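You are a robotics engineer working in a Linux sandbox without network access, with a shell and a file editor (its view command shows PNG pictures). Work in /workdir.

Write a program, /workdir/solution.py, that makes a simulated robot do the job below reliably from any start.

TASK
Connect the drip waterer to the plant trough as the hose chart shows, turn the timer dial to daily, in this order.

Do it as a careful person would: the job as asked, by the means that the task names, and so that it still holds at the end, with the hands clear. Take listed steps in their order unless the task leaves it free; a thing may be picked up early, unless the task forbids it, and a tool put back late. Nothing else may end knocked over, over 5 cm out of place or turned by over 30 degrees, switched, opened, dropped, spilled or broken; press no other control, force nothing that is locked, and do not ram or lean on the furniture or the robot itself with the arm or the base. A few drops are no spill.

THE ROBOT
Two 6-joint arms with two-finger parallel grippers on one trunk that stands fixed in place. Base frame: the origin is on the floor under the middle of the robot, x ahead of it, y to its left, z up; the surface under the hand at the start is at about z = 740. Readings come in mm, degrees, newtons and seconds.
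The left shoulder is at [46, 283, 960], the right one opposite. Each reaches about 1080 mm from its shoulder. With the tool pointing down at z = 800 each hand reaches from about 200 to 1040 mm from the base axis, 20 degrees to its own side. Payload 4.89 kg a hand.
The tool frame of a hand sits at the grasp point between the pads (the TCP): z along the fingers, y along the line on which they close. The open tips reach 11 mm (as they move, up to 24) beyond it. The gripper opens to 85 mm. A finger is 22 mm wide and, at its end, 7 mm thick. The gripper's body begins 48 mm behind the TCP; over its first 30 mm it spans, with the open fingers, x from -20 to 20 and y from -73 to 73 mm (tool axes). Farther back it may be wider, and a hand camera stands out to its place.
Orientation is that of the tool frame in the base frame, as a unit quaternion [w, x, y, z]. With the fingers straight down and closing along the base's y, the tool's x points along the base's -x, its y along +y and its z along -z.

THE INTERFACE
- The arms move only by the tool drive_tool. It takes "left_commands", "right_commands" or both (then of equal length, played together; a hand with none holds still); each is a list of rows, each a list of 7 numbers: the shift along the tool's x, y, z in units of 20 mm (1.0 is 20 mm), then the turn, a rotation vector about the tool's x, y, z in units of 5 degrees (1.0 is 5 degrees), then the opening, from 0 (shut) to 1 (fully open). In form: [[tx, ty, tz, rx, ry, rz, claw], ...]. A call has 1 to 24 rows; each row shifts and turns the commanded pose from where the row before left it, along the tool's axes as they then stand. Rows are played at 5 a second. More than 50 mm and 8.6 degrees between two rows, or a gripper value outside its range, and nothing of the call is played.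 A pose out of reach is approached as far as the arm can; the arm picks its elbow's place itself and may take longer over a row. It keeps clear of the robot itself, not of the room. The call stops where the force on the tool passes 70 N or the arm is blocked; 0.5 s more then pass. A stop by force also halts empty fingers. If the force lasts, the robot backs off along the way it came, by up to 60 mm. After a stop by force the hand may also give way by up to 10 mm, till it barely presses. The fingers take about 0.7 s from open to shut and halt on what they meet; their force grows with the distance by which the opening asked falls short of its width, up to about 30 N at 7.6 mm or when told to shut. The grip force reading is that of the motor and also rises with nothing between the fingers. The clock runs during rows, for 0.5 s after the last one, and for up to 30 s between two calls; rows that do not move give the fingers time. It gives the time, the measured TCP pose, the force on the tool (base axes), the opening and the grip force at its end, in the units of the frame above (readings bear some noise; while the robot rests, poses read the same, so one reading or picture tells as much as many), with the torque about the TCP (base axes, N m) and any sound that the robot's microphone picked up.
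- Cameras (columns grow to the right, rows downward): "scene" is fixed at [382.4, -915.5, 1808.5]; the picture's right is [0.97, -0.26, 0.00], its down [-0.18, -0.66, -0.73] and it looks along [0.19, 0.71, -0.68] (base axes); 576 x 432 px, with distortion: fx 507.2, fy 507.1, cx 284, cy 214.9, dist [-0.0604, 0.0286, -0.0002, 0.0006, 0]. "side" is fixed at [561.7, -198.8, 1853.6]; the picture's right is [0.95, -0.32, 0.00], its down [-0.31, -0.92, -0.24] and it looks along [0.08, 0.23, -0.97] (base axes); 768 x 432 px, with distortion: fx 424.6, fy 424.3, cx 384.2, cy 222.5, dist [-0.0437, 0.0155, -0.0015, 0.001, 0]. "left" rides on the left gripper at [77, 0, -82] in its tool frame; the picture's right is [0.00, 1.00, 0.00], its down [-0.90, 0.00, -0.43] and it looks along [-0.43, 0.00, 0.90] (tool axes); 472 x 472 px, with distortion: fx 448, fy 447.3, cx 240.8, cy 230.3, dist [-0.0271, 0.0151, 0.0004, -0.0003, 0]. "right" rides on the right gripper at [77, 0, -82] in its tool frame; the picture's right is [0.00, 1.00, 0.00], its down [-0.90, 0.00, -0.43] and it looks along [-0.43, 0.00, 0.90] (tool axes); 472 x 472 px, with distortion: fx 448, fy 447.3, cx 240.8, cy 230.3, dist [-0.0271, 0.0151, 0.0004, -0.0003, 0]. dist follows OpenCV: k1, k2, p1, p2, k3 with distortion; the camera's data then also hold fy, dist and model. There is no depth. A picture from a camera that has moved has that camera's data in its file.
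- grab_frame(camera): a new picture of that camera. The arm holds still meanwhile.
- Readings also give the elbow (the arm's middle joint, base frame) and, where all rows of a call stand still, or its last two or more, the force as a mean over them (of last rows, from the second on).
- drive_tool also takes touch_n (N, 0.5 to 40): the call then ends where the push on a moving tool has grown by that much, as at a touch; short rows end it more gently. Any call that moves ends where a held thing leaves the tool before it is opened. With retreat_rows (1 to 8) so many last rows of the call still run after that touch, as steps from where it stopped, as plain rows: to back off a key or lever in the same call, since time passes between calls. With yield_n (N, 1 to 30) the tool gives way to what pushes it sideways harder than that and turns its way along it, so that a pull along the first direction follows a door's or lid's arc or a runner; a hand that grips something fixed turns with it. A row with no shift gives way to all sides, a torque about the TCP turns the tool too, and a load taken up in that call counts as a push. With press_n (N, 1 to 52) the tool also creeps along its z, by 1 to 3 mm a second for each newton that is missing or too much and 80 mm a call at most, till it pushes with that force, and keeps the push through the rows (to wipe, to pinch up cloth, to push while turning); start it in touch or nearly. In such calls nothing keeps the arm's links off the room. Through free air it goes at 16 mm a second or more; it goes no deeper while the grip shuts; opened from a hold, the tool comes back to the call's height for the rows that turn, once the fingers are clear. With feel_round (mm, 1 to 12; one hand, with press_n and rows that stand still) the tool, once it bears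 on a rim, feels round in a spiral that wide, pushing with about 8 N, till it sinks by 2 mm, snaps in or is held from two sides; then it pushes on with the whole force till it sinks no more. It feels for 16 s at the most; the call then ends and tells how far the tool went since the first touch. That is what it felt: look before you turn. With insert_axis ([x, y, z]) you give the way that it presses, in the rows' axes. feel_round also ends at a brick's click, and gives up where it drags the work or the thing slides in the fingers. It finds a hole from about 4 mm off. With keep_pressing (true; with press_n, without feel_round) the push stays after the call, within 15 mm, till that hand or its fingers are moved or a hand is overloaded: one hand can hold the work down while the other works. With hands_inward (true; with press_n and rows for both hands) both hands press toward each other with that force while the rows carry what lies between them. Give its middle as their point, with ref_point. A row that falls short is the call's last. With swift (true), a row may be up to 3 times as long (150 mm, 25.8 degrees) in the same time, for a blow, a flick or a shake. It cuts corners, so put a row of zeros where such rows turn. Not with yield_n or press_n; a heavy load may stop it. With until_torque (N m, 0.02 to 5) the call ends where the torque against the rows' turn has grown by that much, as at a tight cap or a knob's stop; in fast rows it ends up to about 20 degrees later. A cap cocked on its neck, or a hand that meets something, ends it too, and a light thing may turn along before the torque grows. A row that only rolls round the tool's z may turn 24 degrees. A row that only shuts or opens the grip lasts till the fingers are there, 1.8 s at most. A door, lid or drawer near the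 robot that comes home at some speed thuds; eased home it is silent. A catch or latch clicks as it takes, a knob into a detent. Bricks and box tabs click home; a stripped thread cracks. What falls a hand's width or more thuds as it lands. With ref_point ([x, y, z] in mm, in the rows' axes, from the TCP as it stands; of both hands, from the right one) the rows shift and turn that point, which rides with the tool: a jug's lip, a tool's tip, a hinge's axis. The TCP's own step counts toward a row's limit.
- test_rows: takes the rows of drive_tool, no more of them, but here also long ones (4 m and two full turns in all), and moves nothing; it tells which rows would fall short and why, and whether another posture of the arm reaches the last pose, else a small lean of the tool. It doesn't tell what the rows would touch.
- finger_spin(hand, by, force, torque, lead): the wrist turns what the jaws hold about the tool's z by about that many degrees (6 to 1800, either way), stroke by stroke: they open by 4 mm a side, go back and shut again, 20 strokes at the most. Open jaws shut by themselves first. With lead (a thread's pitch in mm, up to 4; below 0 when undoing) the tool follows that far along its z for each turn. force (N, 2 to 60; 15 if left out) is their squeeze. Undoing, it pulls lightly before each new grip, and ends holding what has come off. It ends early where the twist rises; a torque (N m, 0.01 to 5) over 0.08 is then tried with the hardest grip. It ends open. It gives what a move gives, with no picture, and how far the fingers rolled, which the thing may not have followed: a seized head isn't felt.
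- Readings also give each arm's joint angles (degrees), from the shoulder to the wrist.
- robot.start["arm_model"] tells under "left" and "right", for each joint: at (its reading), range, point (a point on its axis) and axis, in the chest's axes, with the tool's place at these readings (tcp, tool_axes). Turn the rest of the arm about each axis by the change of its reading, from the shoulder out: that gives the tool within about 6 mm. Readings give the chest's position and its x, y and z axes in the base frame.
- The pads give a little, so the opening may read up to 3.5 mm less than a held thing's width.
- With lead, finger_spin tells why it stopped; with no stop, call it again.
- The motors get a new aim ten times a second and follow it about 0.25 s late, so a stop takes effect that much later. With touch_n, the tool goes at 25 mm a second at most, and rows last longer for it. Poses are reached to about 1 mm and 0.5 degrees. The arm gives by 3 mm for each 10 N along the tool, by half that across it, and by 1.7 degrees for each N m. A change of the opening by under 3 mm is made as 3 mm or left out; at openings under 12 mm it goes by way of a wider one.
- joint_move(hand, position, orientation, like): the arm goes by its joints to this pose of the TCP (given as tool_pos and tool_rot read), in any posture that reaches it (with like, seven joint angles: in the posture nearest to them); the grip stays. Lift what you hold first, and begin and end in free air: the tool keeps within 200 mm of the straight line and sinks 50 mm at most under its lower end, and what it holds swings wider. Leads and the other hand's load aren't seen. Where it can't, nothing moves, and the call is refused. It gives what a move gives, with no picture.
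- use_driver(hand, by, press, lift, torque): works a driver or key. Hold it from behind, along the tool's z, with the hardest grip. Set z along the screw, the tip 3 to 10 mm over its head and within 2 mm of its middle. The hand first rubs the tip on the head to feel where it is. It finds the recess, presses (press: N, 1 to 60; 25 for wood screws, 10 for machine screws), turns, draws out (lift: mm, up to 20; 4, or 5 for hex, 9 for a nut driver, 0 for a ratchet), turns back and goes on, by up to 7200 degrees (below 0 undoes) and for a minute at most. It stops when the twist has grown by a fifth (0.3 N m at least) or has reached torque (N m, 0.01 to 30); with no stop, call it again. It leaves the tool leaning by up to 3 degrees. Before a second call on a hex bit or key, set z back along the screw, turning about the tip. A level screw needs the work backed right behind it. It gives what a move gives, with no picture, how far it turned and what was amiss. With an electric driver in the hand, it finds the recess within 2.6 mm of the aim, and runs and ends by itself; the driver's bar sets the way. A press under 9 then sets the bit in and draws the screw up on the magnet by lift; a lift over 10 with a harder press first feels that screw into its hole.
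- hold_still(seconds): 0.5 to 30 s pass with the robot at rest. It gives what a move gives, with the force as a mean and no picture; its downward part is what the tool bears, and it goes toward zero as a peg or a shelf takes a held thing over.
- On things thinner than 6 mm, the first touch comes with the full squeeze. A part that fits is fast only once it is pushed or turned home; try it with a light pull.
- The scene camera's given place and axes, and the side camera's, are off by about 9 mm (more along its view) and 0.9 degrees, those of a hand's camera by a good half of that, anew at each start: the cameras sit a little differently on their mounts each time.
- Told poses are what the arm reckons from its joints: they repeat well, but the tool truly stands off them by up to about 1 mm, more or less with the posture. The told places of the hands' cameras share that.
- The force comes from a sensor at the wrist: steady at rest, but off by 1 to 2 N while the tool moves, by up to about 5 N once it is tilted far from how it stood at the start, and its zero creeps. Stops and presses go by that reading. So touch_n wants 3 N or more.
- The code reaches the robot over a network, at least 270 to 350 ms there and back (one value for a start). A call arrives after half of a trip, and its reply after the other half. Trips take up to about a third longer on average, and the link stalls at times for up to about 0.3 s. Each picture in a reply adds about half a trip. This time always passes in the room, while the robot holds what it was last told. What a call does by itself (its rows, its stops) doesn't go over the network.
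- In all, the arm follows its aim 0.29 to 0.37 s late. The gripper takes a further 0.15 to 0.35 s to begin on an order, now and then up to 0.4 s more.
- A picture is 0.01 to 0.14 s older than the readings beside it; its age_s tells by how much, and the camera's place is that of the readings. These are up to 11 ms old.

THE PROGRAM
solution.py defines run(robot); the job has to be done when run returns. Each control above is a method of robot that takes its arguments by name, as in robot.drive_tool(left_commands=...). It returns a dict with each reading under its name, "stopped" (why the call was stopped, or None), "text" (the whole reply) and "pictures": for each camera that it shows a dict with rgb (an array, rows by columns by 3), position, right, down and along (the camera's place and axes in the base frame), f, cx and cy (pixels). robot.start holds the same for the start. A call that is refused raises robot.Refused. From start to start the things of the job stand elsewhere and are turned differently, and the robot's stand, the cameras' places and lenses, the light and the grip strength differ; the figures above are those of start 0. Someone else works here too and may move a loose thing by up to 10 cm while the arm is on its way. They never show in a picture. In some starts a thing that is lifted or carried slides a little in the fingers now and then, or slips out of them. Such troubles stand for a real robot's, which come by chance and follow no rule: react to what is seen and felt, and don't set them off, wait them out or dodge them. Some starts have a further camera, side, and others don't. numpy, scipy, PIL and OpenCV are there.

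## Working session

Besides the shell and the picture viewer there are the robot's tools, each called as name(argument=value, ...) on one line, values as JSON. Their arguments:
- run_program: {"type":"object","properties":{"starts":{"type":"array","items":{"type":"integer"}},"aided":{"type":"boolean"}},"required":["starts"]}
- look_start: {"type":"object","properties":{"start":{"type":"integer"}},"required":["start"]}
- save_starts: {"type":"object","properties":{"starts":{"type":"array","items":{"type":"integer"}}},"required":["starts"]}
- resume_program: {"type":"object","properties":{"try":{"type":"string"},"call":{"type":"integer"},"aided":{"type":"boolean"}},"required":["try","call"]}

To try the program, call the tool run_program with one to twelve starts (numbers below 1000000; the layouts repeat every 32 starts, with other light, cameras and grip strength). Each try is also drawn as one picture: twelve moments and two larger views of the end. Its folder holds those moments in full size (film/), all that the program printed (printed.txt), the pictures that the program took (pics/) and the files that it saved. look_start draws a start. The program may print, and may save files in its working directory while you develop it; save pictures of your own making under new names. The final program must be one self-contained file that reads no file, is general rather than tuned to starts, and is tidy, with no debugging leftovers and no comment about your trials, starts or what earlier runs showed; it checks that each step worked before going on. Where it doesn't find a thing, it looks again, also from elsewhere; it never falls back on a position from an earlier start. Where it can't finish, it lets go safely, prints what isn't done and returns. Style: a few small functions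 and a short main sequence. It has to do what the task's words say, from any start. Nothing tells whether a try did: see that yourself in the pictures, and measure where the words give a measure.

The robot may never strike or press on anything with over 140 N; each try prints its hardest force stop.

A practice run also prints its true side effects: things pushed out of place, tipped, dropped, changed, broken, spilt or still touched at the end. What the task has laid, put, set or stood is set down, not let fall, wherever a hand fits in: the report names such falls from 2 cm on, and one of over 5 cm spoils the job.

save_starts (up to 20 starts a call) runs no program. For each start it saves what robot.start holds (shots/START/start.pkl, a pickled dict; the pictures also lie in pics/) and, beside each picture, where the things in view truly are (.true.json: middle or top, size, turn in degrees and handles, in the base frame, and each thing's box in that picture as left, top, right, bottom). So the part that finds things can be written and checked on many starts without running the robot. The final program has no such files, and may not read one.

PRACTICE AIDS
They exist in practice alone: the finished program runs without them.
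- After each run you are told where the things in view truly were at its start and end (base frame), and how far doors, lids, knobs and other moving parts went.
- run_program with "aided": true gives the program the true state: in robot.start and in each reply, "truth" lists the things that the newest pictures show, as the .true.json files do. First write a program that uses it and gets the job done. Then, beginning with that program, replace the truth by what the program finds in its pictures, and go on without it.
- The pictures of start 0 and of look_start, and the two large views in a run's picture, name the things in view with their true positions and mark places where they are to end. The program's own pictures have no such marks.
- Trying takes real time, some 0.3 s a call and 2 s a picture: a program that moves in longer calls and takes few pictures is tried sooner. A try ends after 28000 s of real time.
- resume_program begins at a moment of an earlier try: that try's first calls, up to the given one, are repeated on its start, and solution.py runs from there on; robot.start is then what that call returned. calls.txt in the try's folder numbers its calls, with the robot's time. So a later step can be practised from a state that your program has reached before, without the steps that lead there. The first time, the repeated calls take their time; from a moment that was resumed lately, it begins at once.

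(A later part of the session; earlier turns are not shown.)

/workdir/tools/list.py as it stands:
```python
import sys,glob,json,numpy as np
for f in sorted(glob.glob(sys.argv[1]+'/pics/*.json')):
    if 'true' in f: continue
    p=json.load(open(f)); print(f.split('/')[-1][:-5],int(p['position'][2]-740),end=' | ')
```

View /workdir/view/a.png

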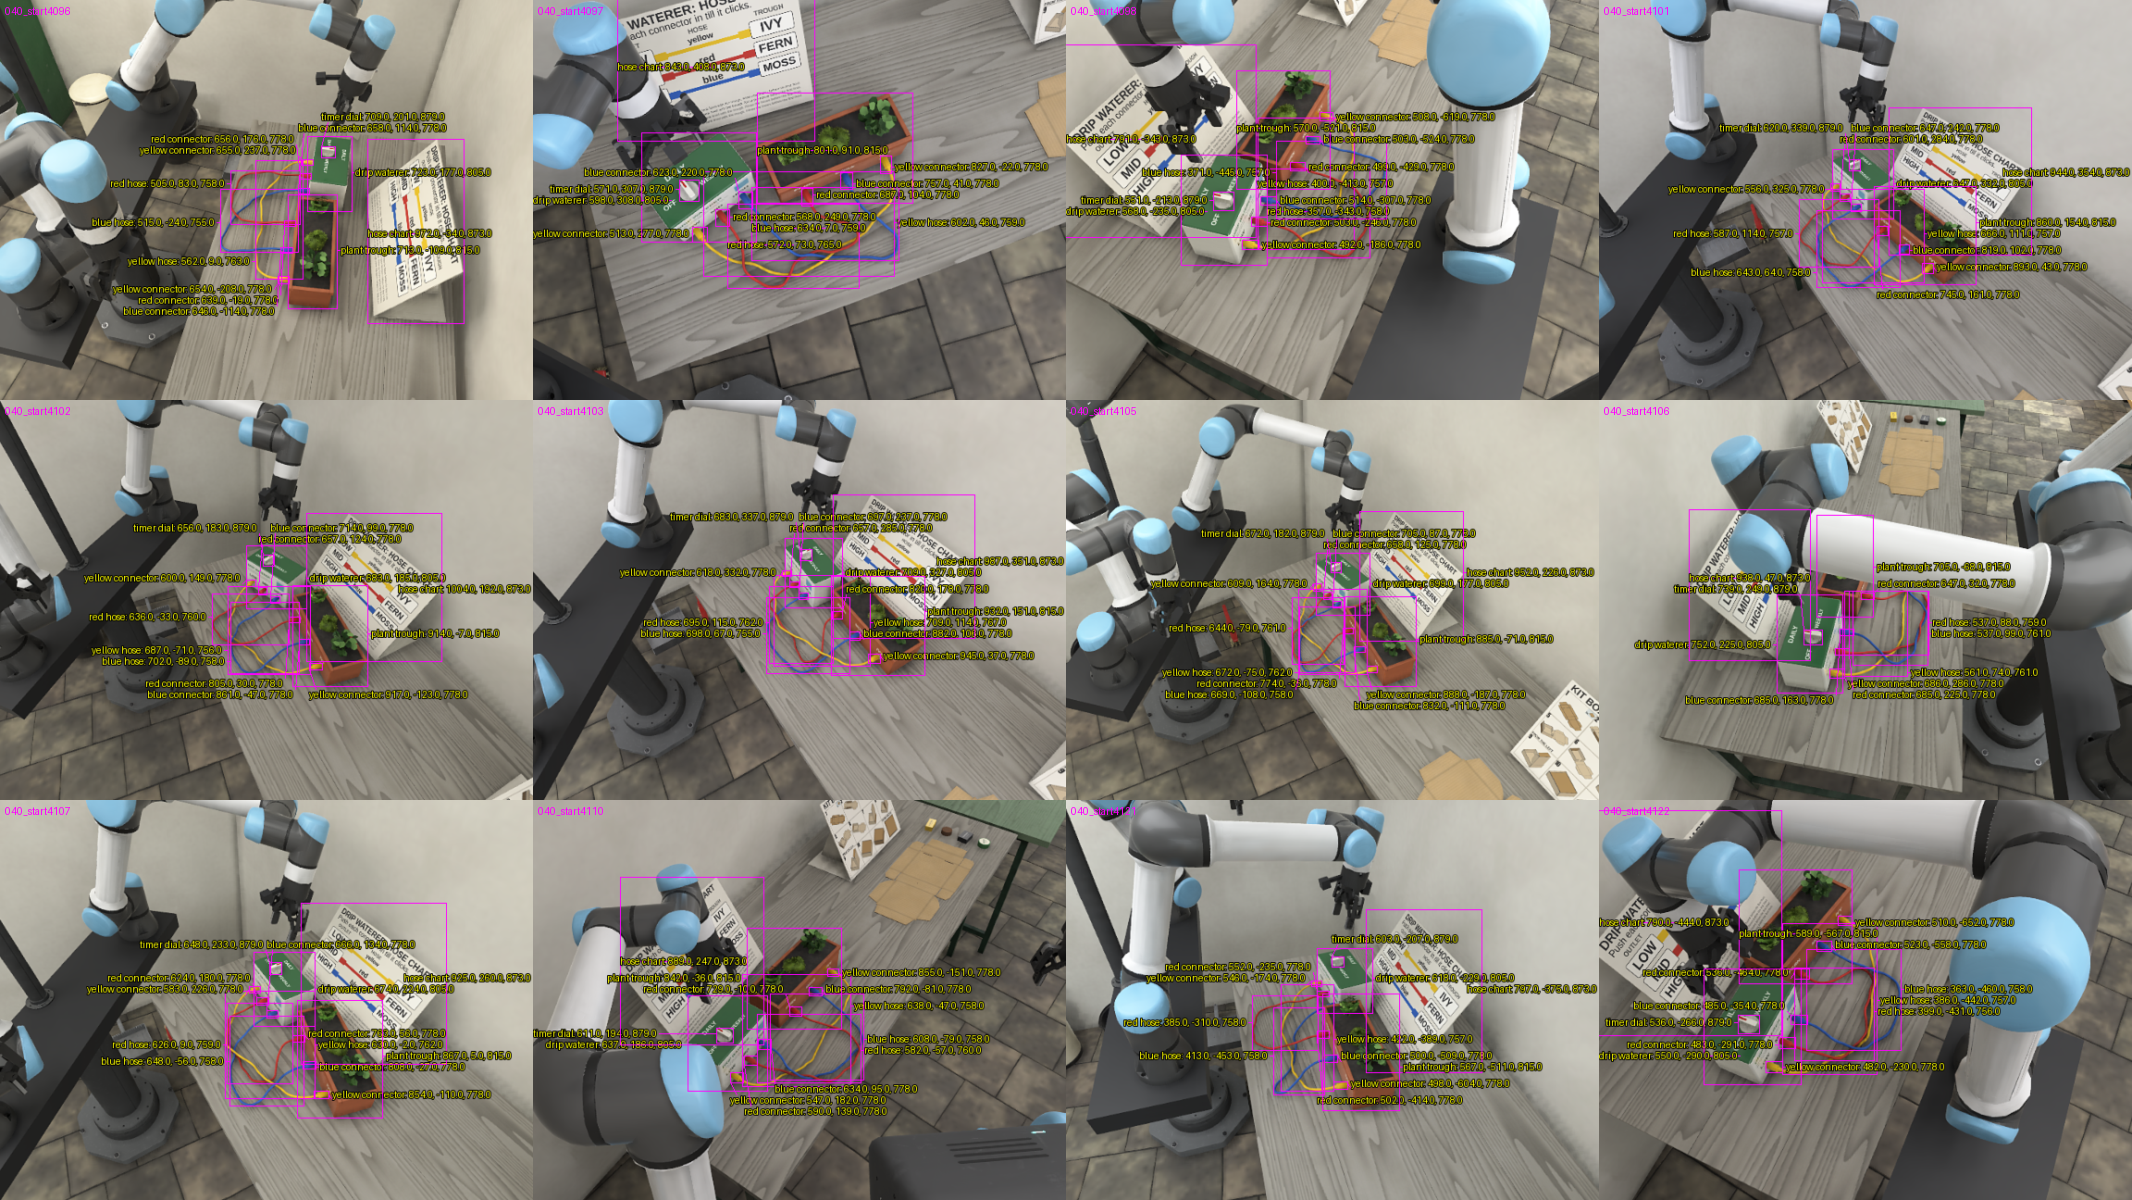

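run_program(starts=[4111,4112,4113,4114,4115,4116,4117,4118,4119,4120])

```text
start 4111: the program ran to its end; ended at 599 s after 267 calls; force stops 0; side effects: none; picture: runs/041_start4111/film.png
truly, at the start (base frame, mm): yellow hose middle [683.0, 16.0, 744.0]; yellow connector middle [491.0, 230.0, 747.0], turned 38.0 degrees; yellow connector middle [850.0, -216.0, 747.0], turned 18.0 degrees; red hose middle [779.0, -100.0, 745.0]; red connector middle [517.0, 5.0, 747.0], turned 65.0 degrees; red connector middle [988.0, -286.0, 747.0], turned -130.0 degrees; blue hose middle [707.0, -63.0, 744.0]; blue connector middle [533.0, 166.0, 747.0], turned 21.0 degrees; blue connector middle [889.0, -288.0, 747.0], turned 27.0 degrees; timer dial middle [674.0, 195.0, 879.0], turned to 0.0 degrees (shut 0.0, open 180.0); drip waterer middle [701.0, 191.0, 805.0], turned -36.0 degrees
truly, at the end (base frame, mm): yellow hose middle [683.0, -49.0, 758.0]; yellow connector middle [612.0, 174.0, 778.0], turned 175.0 degrees; yellow connector middle [916.0, -126.0, 778.0], turned 85.0 degrees; red hose middle [682.0, -31.0, 762.0]; red connector middle [661.0, 137.0, 778.0], turned -81.0 degrees; red connector middle [824.0, 40.0, 778.0], turned 119.0 degrees; blue hose middle [678.0, -61.0, 759.0]; blue connector middle [711.0, 100.0, 778.0], turned 175.0 degrees; blue connector middle [870.0, -43.0, 778.0], turned -22.0 degrees; timer dial middle [674.0, 195.0, 879.0], turned to 90.1 degrees (shut 0.0, open 180.0); drip waterer middle [701.0, 191.0, 805.0], turned -36.0 degrees; hose chart middle [1020.0, 220.0, 873.0], turned -41.0 degrees; plant trough middle [929.0, -11.0, 815.0], turned -61.0 degrees
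truly, parts that move: timer dial turns from 0 (shut) to 180 (open) degrees: 0 at the start, 0 to 90.1 on the way, 90.1 at the end; kit box lid flap turns from 90 (shut) to 0 (open) degrees: 0 at the start, 0 to 0 on the way, 0 at the end; kit box left lid wing turns from 90 (shut) to 0 (open) degrees: 0 at the start, 0 to 0 on the way, 0 at the end; kit box lid turns from 90 (shut) to 0 (open) degrees: 0 at the start, 0 to 0 on the way, 0 at the end; kit box right lid wing turns from 90 (shut) to 0 (open) degrees: 0 at the start, 0 to 0 on the way, 0 at the end
Done: the three hoses are connected and the timer is at daily.

start 4112: the program ran to its end; ended at 436 s after 201 calls; force stops 0; side effects: none; picture: runs/041_start4112/film.png
truly, at the start (base frame, mm): yellow hose middle [472.0, 35.0, 744.0]; yellow connector middle [437.0, 321.0, 747.0], turned 1.0 degrees; yellow connector middle [507.0, -251.0, 747.0], turned 0.0 degrees; red hose middle [389.0, 26.0, 744.0]; red connector middle [392.0, 315.0, 747.0], turned -5.0 degrees; red connector middle [385.0, -262.0, 747.0], turned -8.0 degrees; blue hose middle [568.0, -33.0, 744.0]; blue connector middle [548.0, 254.0, 747.0], turned -2.0 degrees; blue connector middle [590.0, -321.0, 747.0], turned -5.0 degrees; timer dial middle [715.0, 163.0, 879.0], turned to 0.0 degrees (shut 0.0, open 180.0)
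truly, at the end (base frame, mm): yellow hose middle [544.0, -32.0, 757.0]; yellow connector middle [652.0, 182.0, 778.0], turned -117.0 degrees; yellow connector middle [655.0, -236.0, 778.0], turned -9.0 degrees; red hose middle [574.0, 31.0, 761.0]; red connector middle [672.0, 124.0, 778.0], turned -74.0 degrees; red connector middle [671.0, -48.0, 778.0], turned 86.0 degrees; blue hose middle [534.0, -44.0, 758.0]; blue connector middle [692.0, 65.0, 778.0], turned 109.0 degrees; timer dial middle [715.0, 163.0, 879.0], turned to 89.7 degrees (shut 0.0, open 180.0); drip waterer middle [735.0, 145.0, 805.0], turned -71.0 degrees; hose chart middle [938.0, -55.0, 873.0], turned -92.0 degrees; plant trough middle [729.0, -147.0, 815.0], turned -95.0 degrees
truly, parts that move: timer dial turns from 0 (shut) to 180 (open) degrees: 0 at the start, 0 to 89.7 on the way, 89.7 at the end; kit box lid flap turns from 90 (shut) to 0 (open) degrees: 0 at the start, 0 to 0 on the way, 0 at the end; kit box left lid wing turns from 90 (shut) to 0 (open) degrees: 0 at the start, 0 to 0 on the way, 0 at the end; kit box right lid wing turns from 90 (shut) to 0 (open) degrees: 0 at the start, 0 to 0 on the way, 0 at the end; kit box lid turns from 90 (shut) to 0 (open) degrees: 0 at the start, 0 to 0 on the way, 0 at the end
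Done: the three hoses are connected and the timer is at daily.

start 4113: the program ran to its end; ended at 531 s after 237 calls; force stops 0; side effects: none; picture: runs/041_start4113/film.png
truly, at the start (base frame, mm): yellow hose middle [801.0, 2.0, 744.0]; yellow connector middle [595.0, 204.0, 747.0], turned 39.0 degrees; yellow connector middle [1007.0, -200.0, 747.0], turned 39.0 degrees; red hose middle [551.0, -32.0, 744.0]; red connector middle [345.0, 169.0, 747.0], turned 41.0 degrees; red connector middle [757.0, -234.0, 747.0], turned 39.0 degrees; blue hose middle [696.0, 18.0, 744.0]; blue connector middle [509.0, 238.0, 747.0], turned 34.0 degrees; blue connector middle [884.0, -201.0, 747.0], turned 31.0 degrees; timer dial middle [664.0, 243.0, 879.0], turned to 0.0 degrees (shut 0.0, open 180.0)
truly, at the end (base frame, mm): yellow hose middle [697.0, 7.0, 761.0]; yellow connector middle [600.0, 227.0, 778.0], turned -60.0 degrees; yellow connector middle [927.0, -74.0, 778.0], turned -38.0 degrees; red hose middle [627.0, 26.0, 759.0]; red connector middle [646.0, 187.0, 778.0], turned -84.0 degrees; red connector middle [808.0, 73.0, 778.0], turned -35.0 degrees; blue hose middle [699.0, -40.0, 756.0]; blue connector middle [693.0, 146.0, 778.0], turned -119.0 degrees; blue connector middle [868.0, -1.0, 778.0], turned 125.0 degrees; timer dial middle [664.0, 243.0, 879.0], turned to 89.9 degrees (shut 0.0, open 180.0); drip waterer middle [690.0, 237.0, 805.0], turned -41.0 degrees; hose chart middle [902.0, 342.0, 873.0], turned -46.0 degrees; plant trough middle [919.0, 41.0, 815.0], turned -51.0 degrees
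truly, parts that move: timer dial turns from 0 (shut) to 180 (open) degrees: 0 at the start, 0 to 89.9 on the way, 89.9 at the end; kit box lid flap turns from 90 (shut) to 0 (open) degrees: 0 at the start, 0 to 0 on the way, 0 at the end; kit box left lid wing turns from 90 (shut) to 0 (open) degrees: 0 at the start, 0 to 0 on the way, 0 at the end; kit box lid turns from 90 (shut) to 0 (open) degrees: 0 at the start, 0 to 0 on the way, 0 at the end; kit box right lid wing turns from 90 (shut) to 0 (open) degrees: 0 at the start, 0 to 0 on the way, 0 at the end
Done: the three hoses are connected and the timer is at daily.

start 4114: the program ran to its end; ended at 594 s after 264 calls; force stops 0; side effects: none; picture: runs/041_start4114/film.png
truly, at the start (base frame, mm): yellow hose middle [614.0, -66.0, 746.0]; yellow connector middle [382.0, 105.0, 748.0], turned 138.0 degrees; yellow connector middle [852.0, -231.0, 747.0], turned 154.0 degrees; red hose middle [609.0, -8.0, 744.0]; red connector middle [417.0, 207.0, 747.0], turned 32.0 degrees; red connector middle [799.0, -225.0, 747.0], turned 32.0 degrees; blue hose middle [623.0, 105.0, 744.0]; blue connector middle [410.0, 300.0, 747.0], turned 41.0 degrees; blue connector middle [835.0, -90.0, 747.0], turned 37.0 degrees; timer dial middle [620.0, 287.0, 879.0], turned to 0.0 degrees (shut 0.0, open 180.0)
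truly, at the end (base frame, mm): yellow hose middle [643.0, 48.0, 760.0]; yellow connector middle [555.0, 274.0, 778.0], turned 17.0 degrees; yellow connector middle [860.0, -54.0, 778.0], turned -76.0 degrees; red hose middle [587.0, 28.0, 760.0]; red connector middle [600.0, 232.0, 778.0], turned -130.0 degrees; red connector middle [717.0, 70.0, 778.0], turned -1.0 degrees; blue hose middle [614.0, 5.0, 758.0]; blue connector middle [645.0, 189.0, 778.0], turned -159.0 degrees; blue connector middle [789.0, 8.0, 778.0], turned 131.0 degrees; timer dial middle [620.0, 287.0, 879.0], turned to 90.4 degrees (shut 0.0, open 180.0); drip waterer middle [646.0, 280.0, 805.0], turned -44.0 degrees; hose chart middle [872.0, 328.0, 873.0], turned -50.0 degrees; plant trough middle [833.0, 58.0, 815.0], turned -41.0 degrees
truly, parts that move: timer dial turns from 0 (shut) to 180 (open) degrees: 0 at the start, 0 to 90.4 on the way, 90.4 at the end; kit box lid flap turns from 90 (shut) to 0 (open) degrees: 0 at the start, 0 to 0 on the way, 0 at the end; kit box left lid wing turns from 90 (shut) to 0 (open) degrees: 0 at the start, 0 to 0 on the way, 0 at the end; kit box lid turns from 90 (shut) to 0 (open) degrees: 0 at the start, 0 to 0 on the way, 0 at the end; kit box right lid wing turns from 90 (shut) to 0 (open) degrees: 0 at the start, 0 to 0 on the way, 0 at the end
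Done: the three hoses are connected and the timer is at daily.

start 4115: the program ran to its end; ended at 461 s after 213 calls; force stops 0; side effects: none; picture: runs/041_start4115/film.png
truly, at the start (base frame, mm): yellow hose middle [424.0, 97.0, 744.0]; yellow connector middle [438.0, 385.0, 747.0], turned -16.0 degrees; yellow connector middle [426.0, -191.0, 748.0], turned 92.0 degrees; red hose middle [430.0, -70.0, 745.0]; red connector middle [491.0, 212.0, 748.0], turned -14.0 degrees; red connector middle [382.0, -355.0, 747.0], turned -178.0 degrees; blue hose middle [584.0, 61.0, 744.0]; blue connector middle [603.0, 348.0, 747.0], turned -10.0 degrees; blue connector middle [566.0, -227.0, 747.0], turned -13.0 degrees; timer dial middle [665.0, 201.0, 879.0], turned to 0.0 degrees (shut 0.0, open 180.0); drip waterer middle [678.0, 177.0, 805.0], turned -91.0 degrees
truly, at the end (base frame, mm): yellow hose middle [500.0, 27.0, 764.0]; yellow connector middle [613.0, 240.0, 778.0], turned 103.0 degrees; yellow connector middle [588.0, -190.0, 778.0], turned -6.0 degrees; red hose middle [464.0, 74.0, 756.0]; red connector middle [611.0, 179.0, 778.0], turned -123.0 degrees; red connector middle [592.0, 0.0, 778.0], turned 64.0 degrees; blue hose middle [458.0, 13.0, 758.0]; blue connector middle [610.0, 117.0, 778.0], turned 90.0 degrees; blue connector middle [590.0, -95.0, 778.0], turned 91.0 degrees; timer dial middle [665.0, 201.0, 879.0], turned to 89.7 degrees (shut 0.0, open 180.0); drip waterer middle [678.0, 177.0, 805.0], turned -91.0 degrees; hose chart middle [879.0, 30.0, 873.0], turned -86.0 degrees; plant trough middle [657.0, -96.0, 815.0], turned -91.0 degrees
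truly, parts that move: timer dial turns from 0 (shut) to 180 (open) degrees: 0 at the start, 0 to 89.8 on the way, 89.7 at the end; kit box lid flap turns from 90 (shut) to 0 (open) degrees: 0 at the start, 0 to 0 on the way, 0 at the end; kit box left lid wing turns from 90 (shut) to 0 (open) degrees: 0 at the start, 0 to 0 on the way, 0 at the end; kit box lid turns from 90 (shut) to 0 (open) degrees: 0 at the start, 0 to 0 on the way, 0 at the end
Done: the three hoses are connected and the timer is at daily.

start 4116: the program ran to its end; ended at 463 s after 219 calls; force stops 0; side effects: none; picture: runs/041_start4116/film.png
truly, at the start (base frame, mm): yellow hose middle [566.0, 69.0, 744.0]; yellow connector middle [373.0, 284.0, 747.0], turned 36.0 degrees; yellow connector middle [759.0, -146.0, 747.0], turned 35.0 degrees; red hose middle [521.0, 0.0, 744.0]; red connector middle [334.0, 219.0, 747.0], turned 36.0 degrees; red connector middle [709.0, -219.0, 747.0], turned 34.0 degrees; blue hose middle [692.0, 104.0, 744.0]; blue connector middle [484.0, 304.0, 747.0], turned 40.0 degrees; blue connector middle [900.0, -95.0, 747.0], turned 37.0 degrees; timer dial middle [603.0, 317.0, 879.0], turned to 0.0 degrees (shut 0.0, open 180.0); drip waterer middle [630.0, 314.0, 805.0], turned -35.0 degrees
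truly, at the end (base frame, mm): yellow hose middle [629.0, 72.0, 760.0]; yellow connector middle [541.0, 296.0, 778.0], turned -122.0 degrees; yellow connector middle [854.0, 8.0, 778.0], turned 119.0 degrees; red hose middle [556.0, 97.0, 758.0]; red connector middle [591.0, 260.0, 778.0], turned -72.0 degrees; red connector middle [721.0, 143.0, 778.0], turned 111.0 degrees; blue hose middle [638.0, 31.0, 756.0]; blue connector middle [642.0, 224.0, 778.0], turned -142.0 degrees; blue connector middle [787.0, 76.0, 778.0], turned -103.0 degrees; timer dial middle [603.0, 318.0, 879.0], turned to 90.2 degrees (shut 0.0, open 180.0); drip waterer middle [630.0, 314.0, 805.0], turned -36.0 degrees; hose chart middle [882.0, 375.0, 873.0], turned -48.0 degrees; plant trough middle [835.0, 122.0, 815.0], turned -46.0 degrees
truly, parts that move: timer dial turns from 0 (shut) to 180 (open) degrees: 0 at the start, 0 to 90.2 on the way, 90.2 at the end; kit box lid flap turns from 90 (shut) to 0 (open) degrees: 0 at the start, 0 to 0 on the way, 0 at the end; kit box left lid wing turns from 90 (shut) to 0 (open) degrees: 0 at the start, 0 to 0 on the way, 0 at the end; kit box lid turns from 90 (shut) to 0 (open) degrees: 0 at the start, 0 to 0 on the way, 0 at the end; kit box right lid wing turns from 90 (shut) to 0 (open) degrees: 0 at the start, 0 to 0 on the way, 0 at the end; kit box right back ear turns from 90 (shut) to 0 (open) degrees: 0 at the start, 0 to 0 on the way, 0 at the end
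Done: the three hoses are connected and the timer is at daily.

start 4117: the program ran to its end; ended at 514 s after 237 calls; force stops 0; side effects: none; picture: runs/041_start4117/film.png
truly, at the start (base frame, mm): yellow hose middle [619.0, -12.0, 744.0]; yellow connector middle [414.0, 191.0, 747.0], turned 39.0 degrees; yellow connector middle [823.0, -216.0, 747.0], turned 38.0 degrees; red hose middle [525.0, -47.0, 744.0]; red connector middle [326.0, 162.0, 747.0], turned 39.0 degrees; red connector middle [724.0, -256.0, 747.0], turned 37.0 degrees; blue hose middle [721.0, -59.0, 744.0]; blue connector middle [540.0, 165.0, 747.0], turned 33.0 degrees; blue connector middle [902.0, -284.0, 747.0], turned 29.0 degrees; timer dial middle [623.0, 226.0, 879.0], turned to 0.0 degrees (shut 0.0, open 180.0); drip waterer middle [650.0, 227.0, 805.0], turned -25.0 degrees
truly, at the end (base frame, mm): yellow hose middle [666.0, -29.0, 759.0]; yellow connector middle [566.0, 194.0, 778.0], turned -139.0 degrees; yellow connector middle [897.0, -84.0, 778.0], turned 83.0 degrees; red hose middle [604.0, 2.0, 759.0]; red connector middle [622.0, 168.0, 778.0], turned 171.0 degrees; red connector middle [771.0, 58.0, 778.0], turned 3.0 degrees; blue hose middle [696.0, -60.0, 757.0]; blue connector middle [678.0, 141.0, 778.0], turned -158.0 degrees; blue connector middle [834.0, -13.0, 778.0], turned 19.0 degrees; timer dial middle [623.0, 226.0, 879.0], turned to 90.0 degrees (shut 0.0, open 180.0); drip waterer middle [650.0, 228.0, 805.0], turned -25.0 degrees; hose chart middle [950.0, 226.0, 873.0], turned -46.0 degrees; plant trough middle [884.0, 31.0, 815.0], turned -48.0 degrees
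truly, parts that move: timer dial turns from 0 (shut) to 180 (open) degrees: 0 at the start, 0 to 90 on the way, 90 at the end; kit box lid flap turns from 90 (shut) to 0 (open) degrees: 0 at the start, 0 to 0 on the way, 0 at the end; kit box left lid wing turns from 90 (shut) to 0 (open) degrees: 0 at the start, 0 to 0 on the way, 0 at the end; kit box lid turns from 90 (shut) to 0 (open) degrees: 0 at the start, 0 to 0 on the way, 0 at the end; kit box right lid wing turns from 90 (shut) to 0 (open) degrees: 0 at the start, 0 to 0 on the way, 0 at the end; kit box back wall turns from 90 (shut) to 0 (open) degrees: -0 at the start, -0 to -0 on the way, -0 at the end
Done: the three hoses are connected and the timer is at daily.

start 4118: the program ran to its end; ended at 469 s after 209 calls; force stops 0; side effects: none; picture: runs/041_start4118/film.png
truly, at the start (base frame, mm): yellow hose middle [591.0, 43.0, 745.0]; yellow connector middle [425.0, 278.0, 747.0], turned 29.0 degrees; yellow connector middle [713.0, -214.0, 748.0], turned 106.0 degrees; red hose middle [693.0, -109.0, 745.0]; red connector middle [500.0, 97.0, 748.0], turned 166.0 degrees; red connector middle [905.0, -303.0, 747.0], turned 33.0 degrees; blue hose middle [587.0, -12.0, 744.0]; blue connector middle [348.0, 147.0, 747.0], turned 51.0 degrees; blue connector middle [825.0, -175.0, 747.0], turned 40.0 degrees; timer dial middle [601.0, 205.0, 879.0], turned to 0.0 degrees (shut 0.0, open 180.0); drip waterer middle [628.0, 208.0, 805.0], turned -22.0 degrees
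truly, at the end (base frame, mm): yellow hose middle [614.0, -61.0, 758.0]; yellow connector middle [546.0, 169.0, 778.0], turned -129.0 degrees; yellow connector middle [838.0, -126.0, 778.0], turned 91.0 degrees; red hose middle [600.0, -33.0, 757.0]; red connector middle [603.0, 146.0, 778.0], turned 175.0 degrees; red connector middle [737.0, 35.0, 778.0], turned 103.0 degrees; blue hose middle [621.0, -58.0, 760.0]; blue connector middle [660.0, 123.0, 778.0], turned 159.0 degrees; blue connector middle [788.0, -46.0, 778.0], turned 123.0 degrees; timer dial middle [601.0, 205.0, 879.0], turned to 90.0 degrees (shut 0.0, open 180.0); drip waterer middle [628.0, 208.0, 805.0], turned -22.0 degrees; hose chart middle [888.0, 276.0, 873.0], turned -44.0 degrees; plant trough middle [844.0, -10.0, 815.0], turned -58.0 degrees
truly, parts that move: timer dial turns from 0 (shut) to 180 (open) degrees: 0 at the start, 0 to 90 on the way, 90 at the end; kit box lid flap turns from 90 (shut) to 0 (open) degrees: 0 at the start, 0 to 0 on the way, 0 at the end; kit box lid turns from 90 (shut) to 0 (open) degrees: 0 at the start, 0 to 0 on the way, 0 at the end; kit box right lid wing turns from 90 (shut) to 0 (open) degrees: 0 at the start, 0 to 0 on the way, 0 at the end; kit box left lid wing turns from 90 (shut) to 0 (open) degrees: 0 at the start, 0 to 0 on the way, 0 at the end
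Done: the three hoses are connected and the timer is at daily.

start 4119: the program ran to its end; ended at 497 s after 228 calls; force stops 0; side effects: none; picture: runs/041_start4119/film.png
truly, at the start (base frame, mm): yellow hose middle [667.0, 91.0, 744.0]; yellow connector middle [420.0, 241.0, 747.0], turned 47.0 degrees; yellow connector middle [914.0, -58.0, 747.0], turned 49.0 degrees; red hose middle [585.0, -47.0, 744.0]; red connector middle [356.0, 128.0, 747.0], turned 48.0 degrees; red connector middle [815.0, -221.0, 747.0], turned 45.0 degrees; blue hose middle [708.0, -5.0, 744.0]; blue connector middle [486.0, 179.0, 747.0], turned 45.0 degrees; blue connector middle [923.0, -197.0, 747.0], turned 34.0 degrees; timer dial middle [678.0, 257.0, 879.0], turned to 0.0 degrees (shut 0.0, open 180.0); drip waterer middle [704.0, 251.0, 805.0], turned -41.0 degrees
truly, at the end (base frame, mm): yellow hose middle [723.0, 30.0, 758.0]; yellow connector middle [614.0, 241.0, 778.0], turned -94.0 degrees; yellow connector middle [957.0, -35.0, 778.0], turned 26.0 degrees; red hose middle [653.0, 40.0, 757.0]; red connector middle [660.0, 201.0, 778.0], turned 171.0 degrees; red connector middle [826.0, 103.0, 778.0], turned 133.0 degrees; blue hose middle [711.0, -13.0, 758.0]; blue connector middle [707.0, 160.0, 778.0], turned -165.0 degrees; blue connector middle [891.0, 34.0, 778.0], turned 143.0 degrees; timer dial middle [678.0, 257.0, 879.0], turned to 90.3 degrees (shut 0.0, open 180.0); drip waterer middle [704.0, 251.0, 805.0], turned -41.0 degrees; hose chart middle [987.0, 280.0, 873.0], turned -45.0 degrees; plant trough middle [940.0, 80.0, 815.0], turned -46.0 degrees
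truly, parts that move: timer dial turns from 0 (shut) to 180 (open) degrees: 0 at the start, 0 to 90.3 on the way, 90.3 at the end; kit box lid flap turns from 90 (shut) to 0 (open) degrees: 0 at the start, 0 to 0 on the way, 0 at the end; kit box left lid wing turns from 90 (shut) to 0 (open) degrees: 0 at the start, 0 to 0 on the way, 0 at the end; kit box lid turns from 90 (shut) to 0 (open) degrees: 0 at the start, 0 to 0 on the way, 0 at the end
Done: the three hoses are connected and the timer is at daily.

start 4120: the program ran to its end; ended at 504 s after 237 calls; force stops 0; side effects: none; picture: runs/041_start4120/film.png
truly, at the start (base frame, mm): yellow hose middle [642.0, 15.0, 744.0]; yellow connector middle [475.0, 251.0, 747.0], turned 25.0 degrees; yellow connector middle [808.0, -221.0, 747.0], turned 28.0 degrees; red hose middle [611.0, -143.0, 744.0]; red connector middle [407.0, 60.0, 747.0], turned 41.0 degrees; red connector middle [817.0, -346.0, 747.0], turned 38.0 degrees; blue hose middle [751.0, -22.0, 744.0]; blue connector middle [516.0, 145.0, 748.0], turned 163.0 degrees; blue connector middle [977.0, -201.0, 747.0], turned 39.0 degrees; timer dial middle [617.0, 222.0, 879.0], turned to 0.0 degrees (shut 0.0, open 180.0); drip waterer middle [643.0, 213.0, 805.0], turned -46.0 degrees
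truly, at the end (base frame, mm): yellow hose middle [658.0, -6.0, 759.0]; yellow connector middle [553.0, 211.0, 778.0], turned -166.0 degrees; yellow connector middle [896.0, -79.0, 778.0], turned -3.0 degrees; red hose middle [583.0, 15.0, 758.0]; red connector middle [595.0, 167.0, 778.0], turned -82.0 degrees; red connector middle [772.0, 64.0, 778.0], turned 33.0 degrees; blue hose middle [688.0, -51.0, 758.0]; blue connector middle [638.0, 122.0, 778.0], turned 177.0 degrees; blue connector middle [834.0, -7.0, 778.0], turned -14.0 degrees; timer dial middle [618.0, 222.0, 879.0], turned to 90.1 degrees (shut 0.0, open 180.0); drip waterer middle [644.0, 213.0, 805.0], turned -46.0 degrees; hose chart middle [965.0, 233.0, 873.0], turned -45.0 degrees; plant trough middle [884.0, 36.0, 815.0], turned -49.0 degrees
truly, parts that move: timer dial turns from 0 (shut) to 180 (open) degrees: 0 at the start, 0 to 90.1 on the way, 90.1 at the end; kit box lid flap turns from 90 (shut) to 0 (open) degrees: 0 at the start, 0 to 0 on the way, 0 at the end; kit box left lid wing turns from 90 (shut) to 0 (open) degrees: 0 at the start, 0 to 0 on the way, 0 at the end; kit box right lid wing turns from 90 (shut) to 0 (open) degrees: 0 at the start, 0 to 0 on the way, 0 at the end; kit box lid turns from 90 (shut) to 0 (open) degrees: 0 at the start, 0 to 0 on the way, 0 at the end
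Done: the three hoses are connected and the timer is at daily.
```

```bash
cd /workdir && python3 tools/list.py runs/041_start4112 | tail -12
```

```text
000_left 517 | 000_right 535 | 000_scene 839 | 000_side 1100 | 005_left 460 | 010_right 458 | 015_left 358 | 019_left 267 | 023_left 268 | 028_left 151 | 033_right 357 | 037_right 266 | 040_right 266 | 046_right 151 | 051_left 458 | 055_left 459 | 060_left 159 | 071_left 134 | 073_left 116 | 083_left 460 | 087_left 459 | 092_left 159 | 101_left 133 | 103_left 116 | 113_left 460 | 118_left 159 | 126_left 127 | 128_left 111 | 137_left 460 | 142_right 457 | 145_right 457 | 150_right 159 | 159_right 132 | 161_right 116 | 170_right 459 | 175_right 158 | 183_right 133 | 185_right 116 | 194_right 458 | 198_right 159 | 207_right 133 | 210_right 117 | 219_right 458 | 223_left 458 | 226_left 400 | 237_left 399 | 
```

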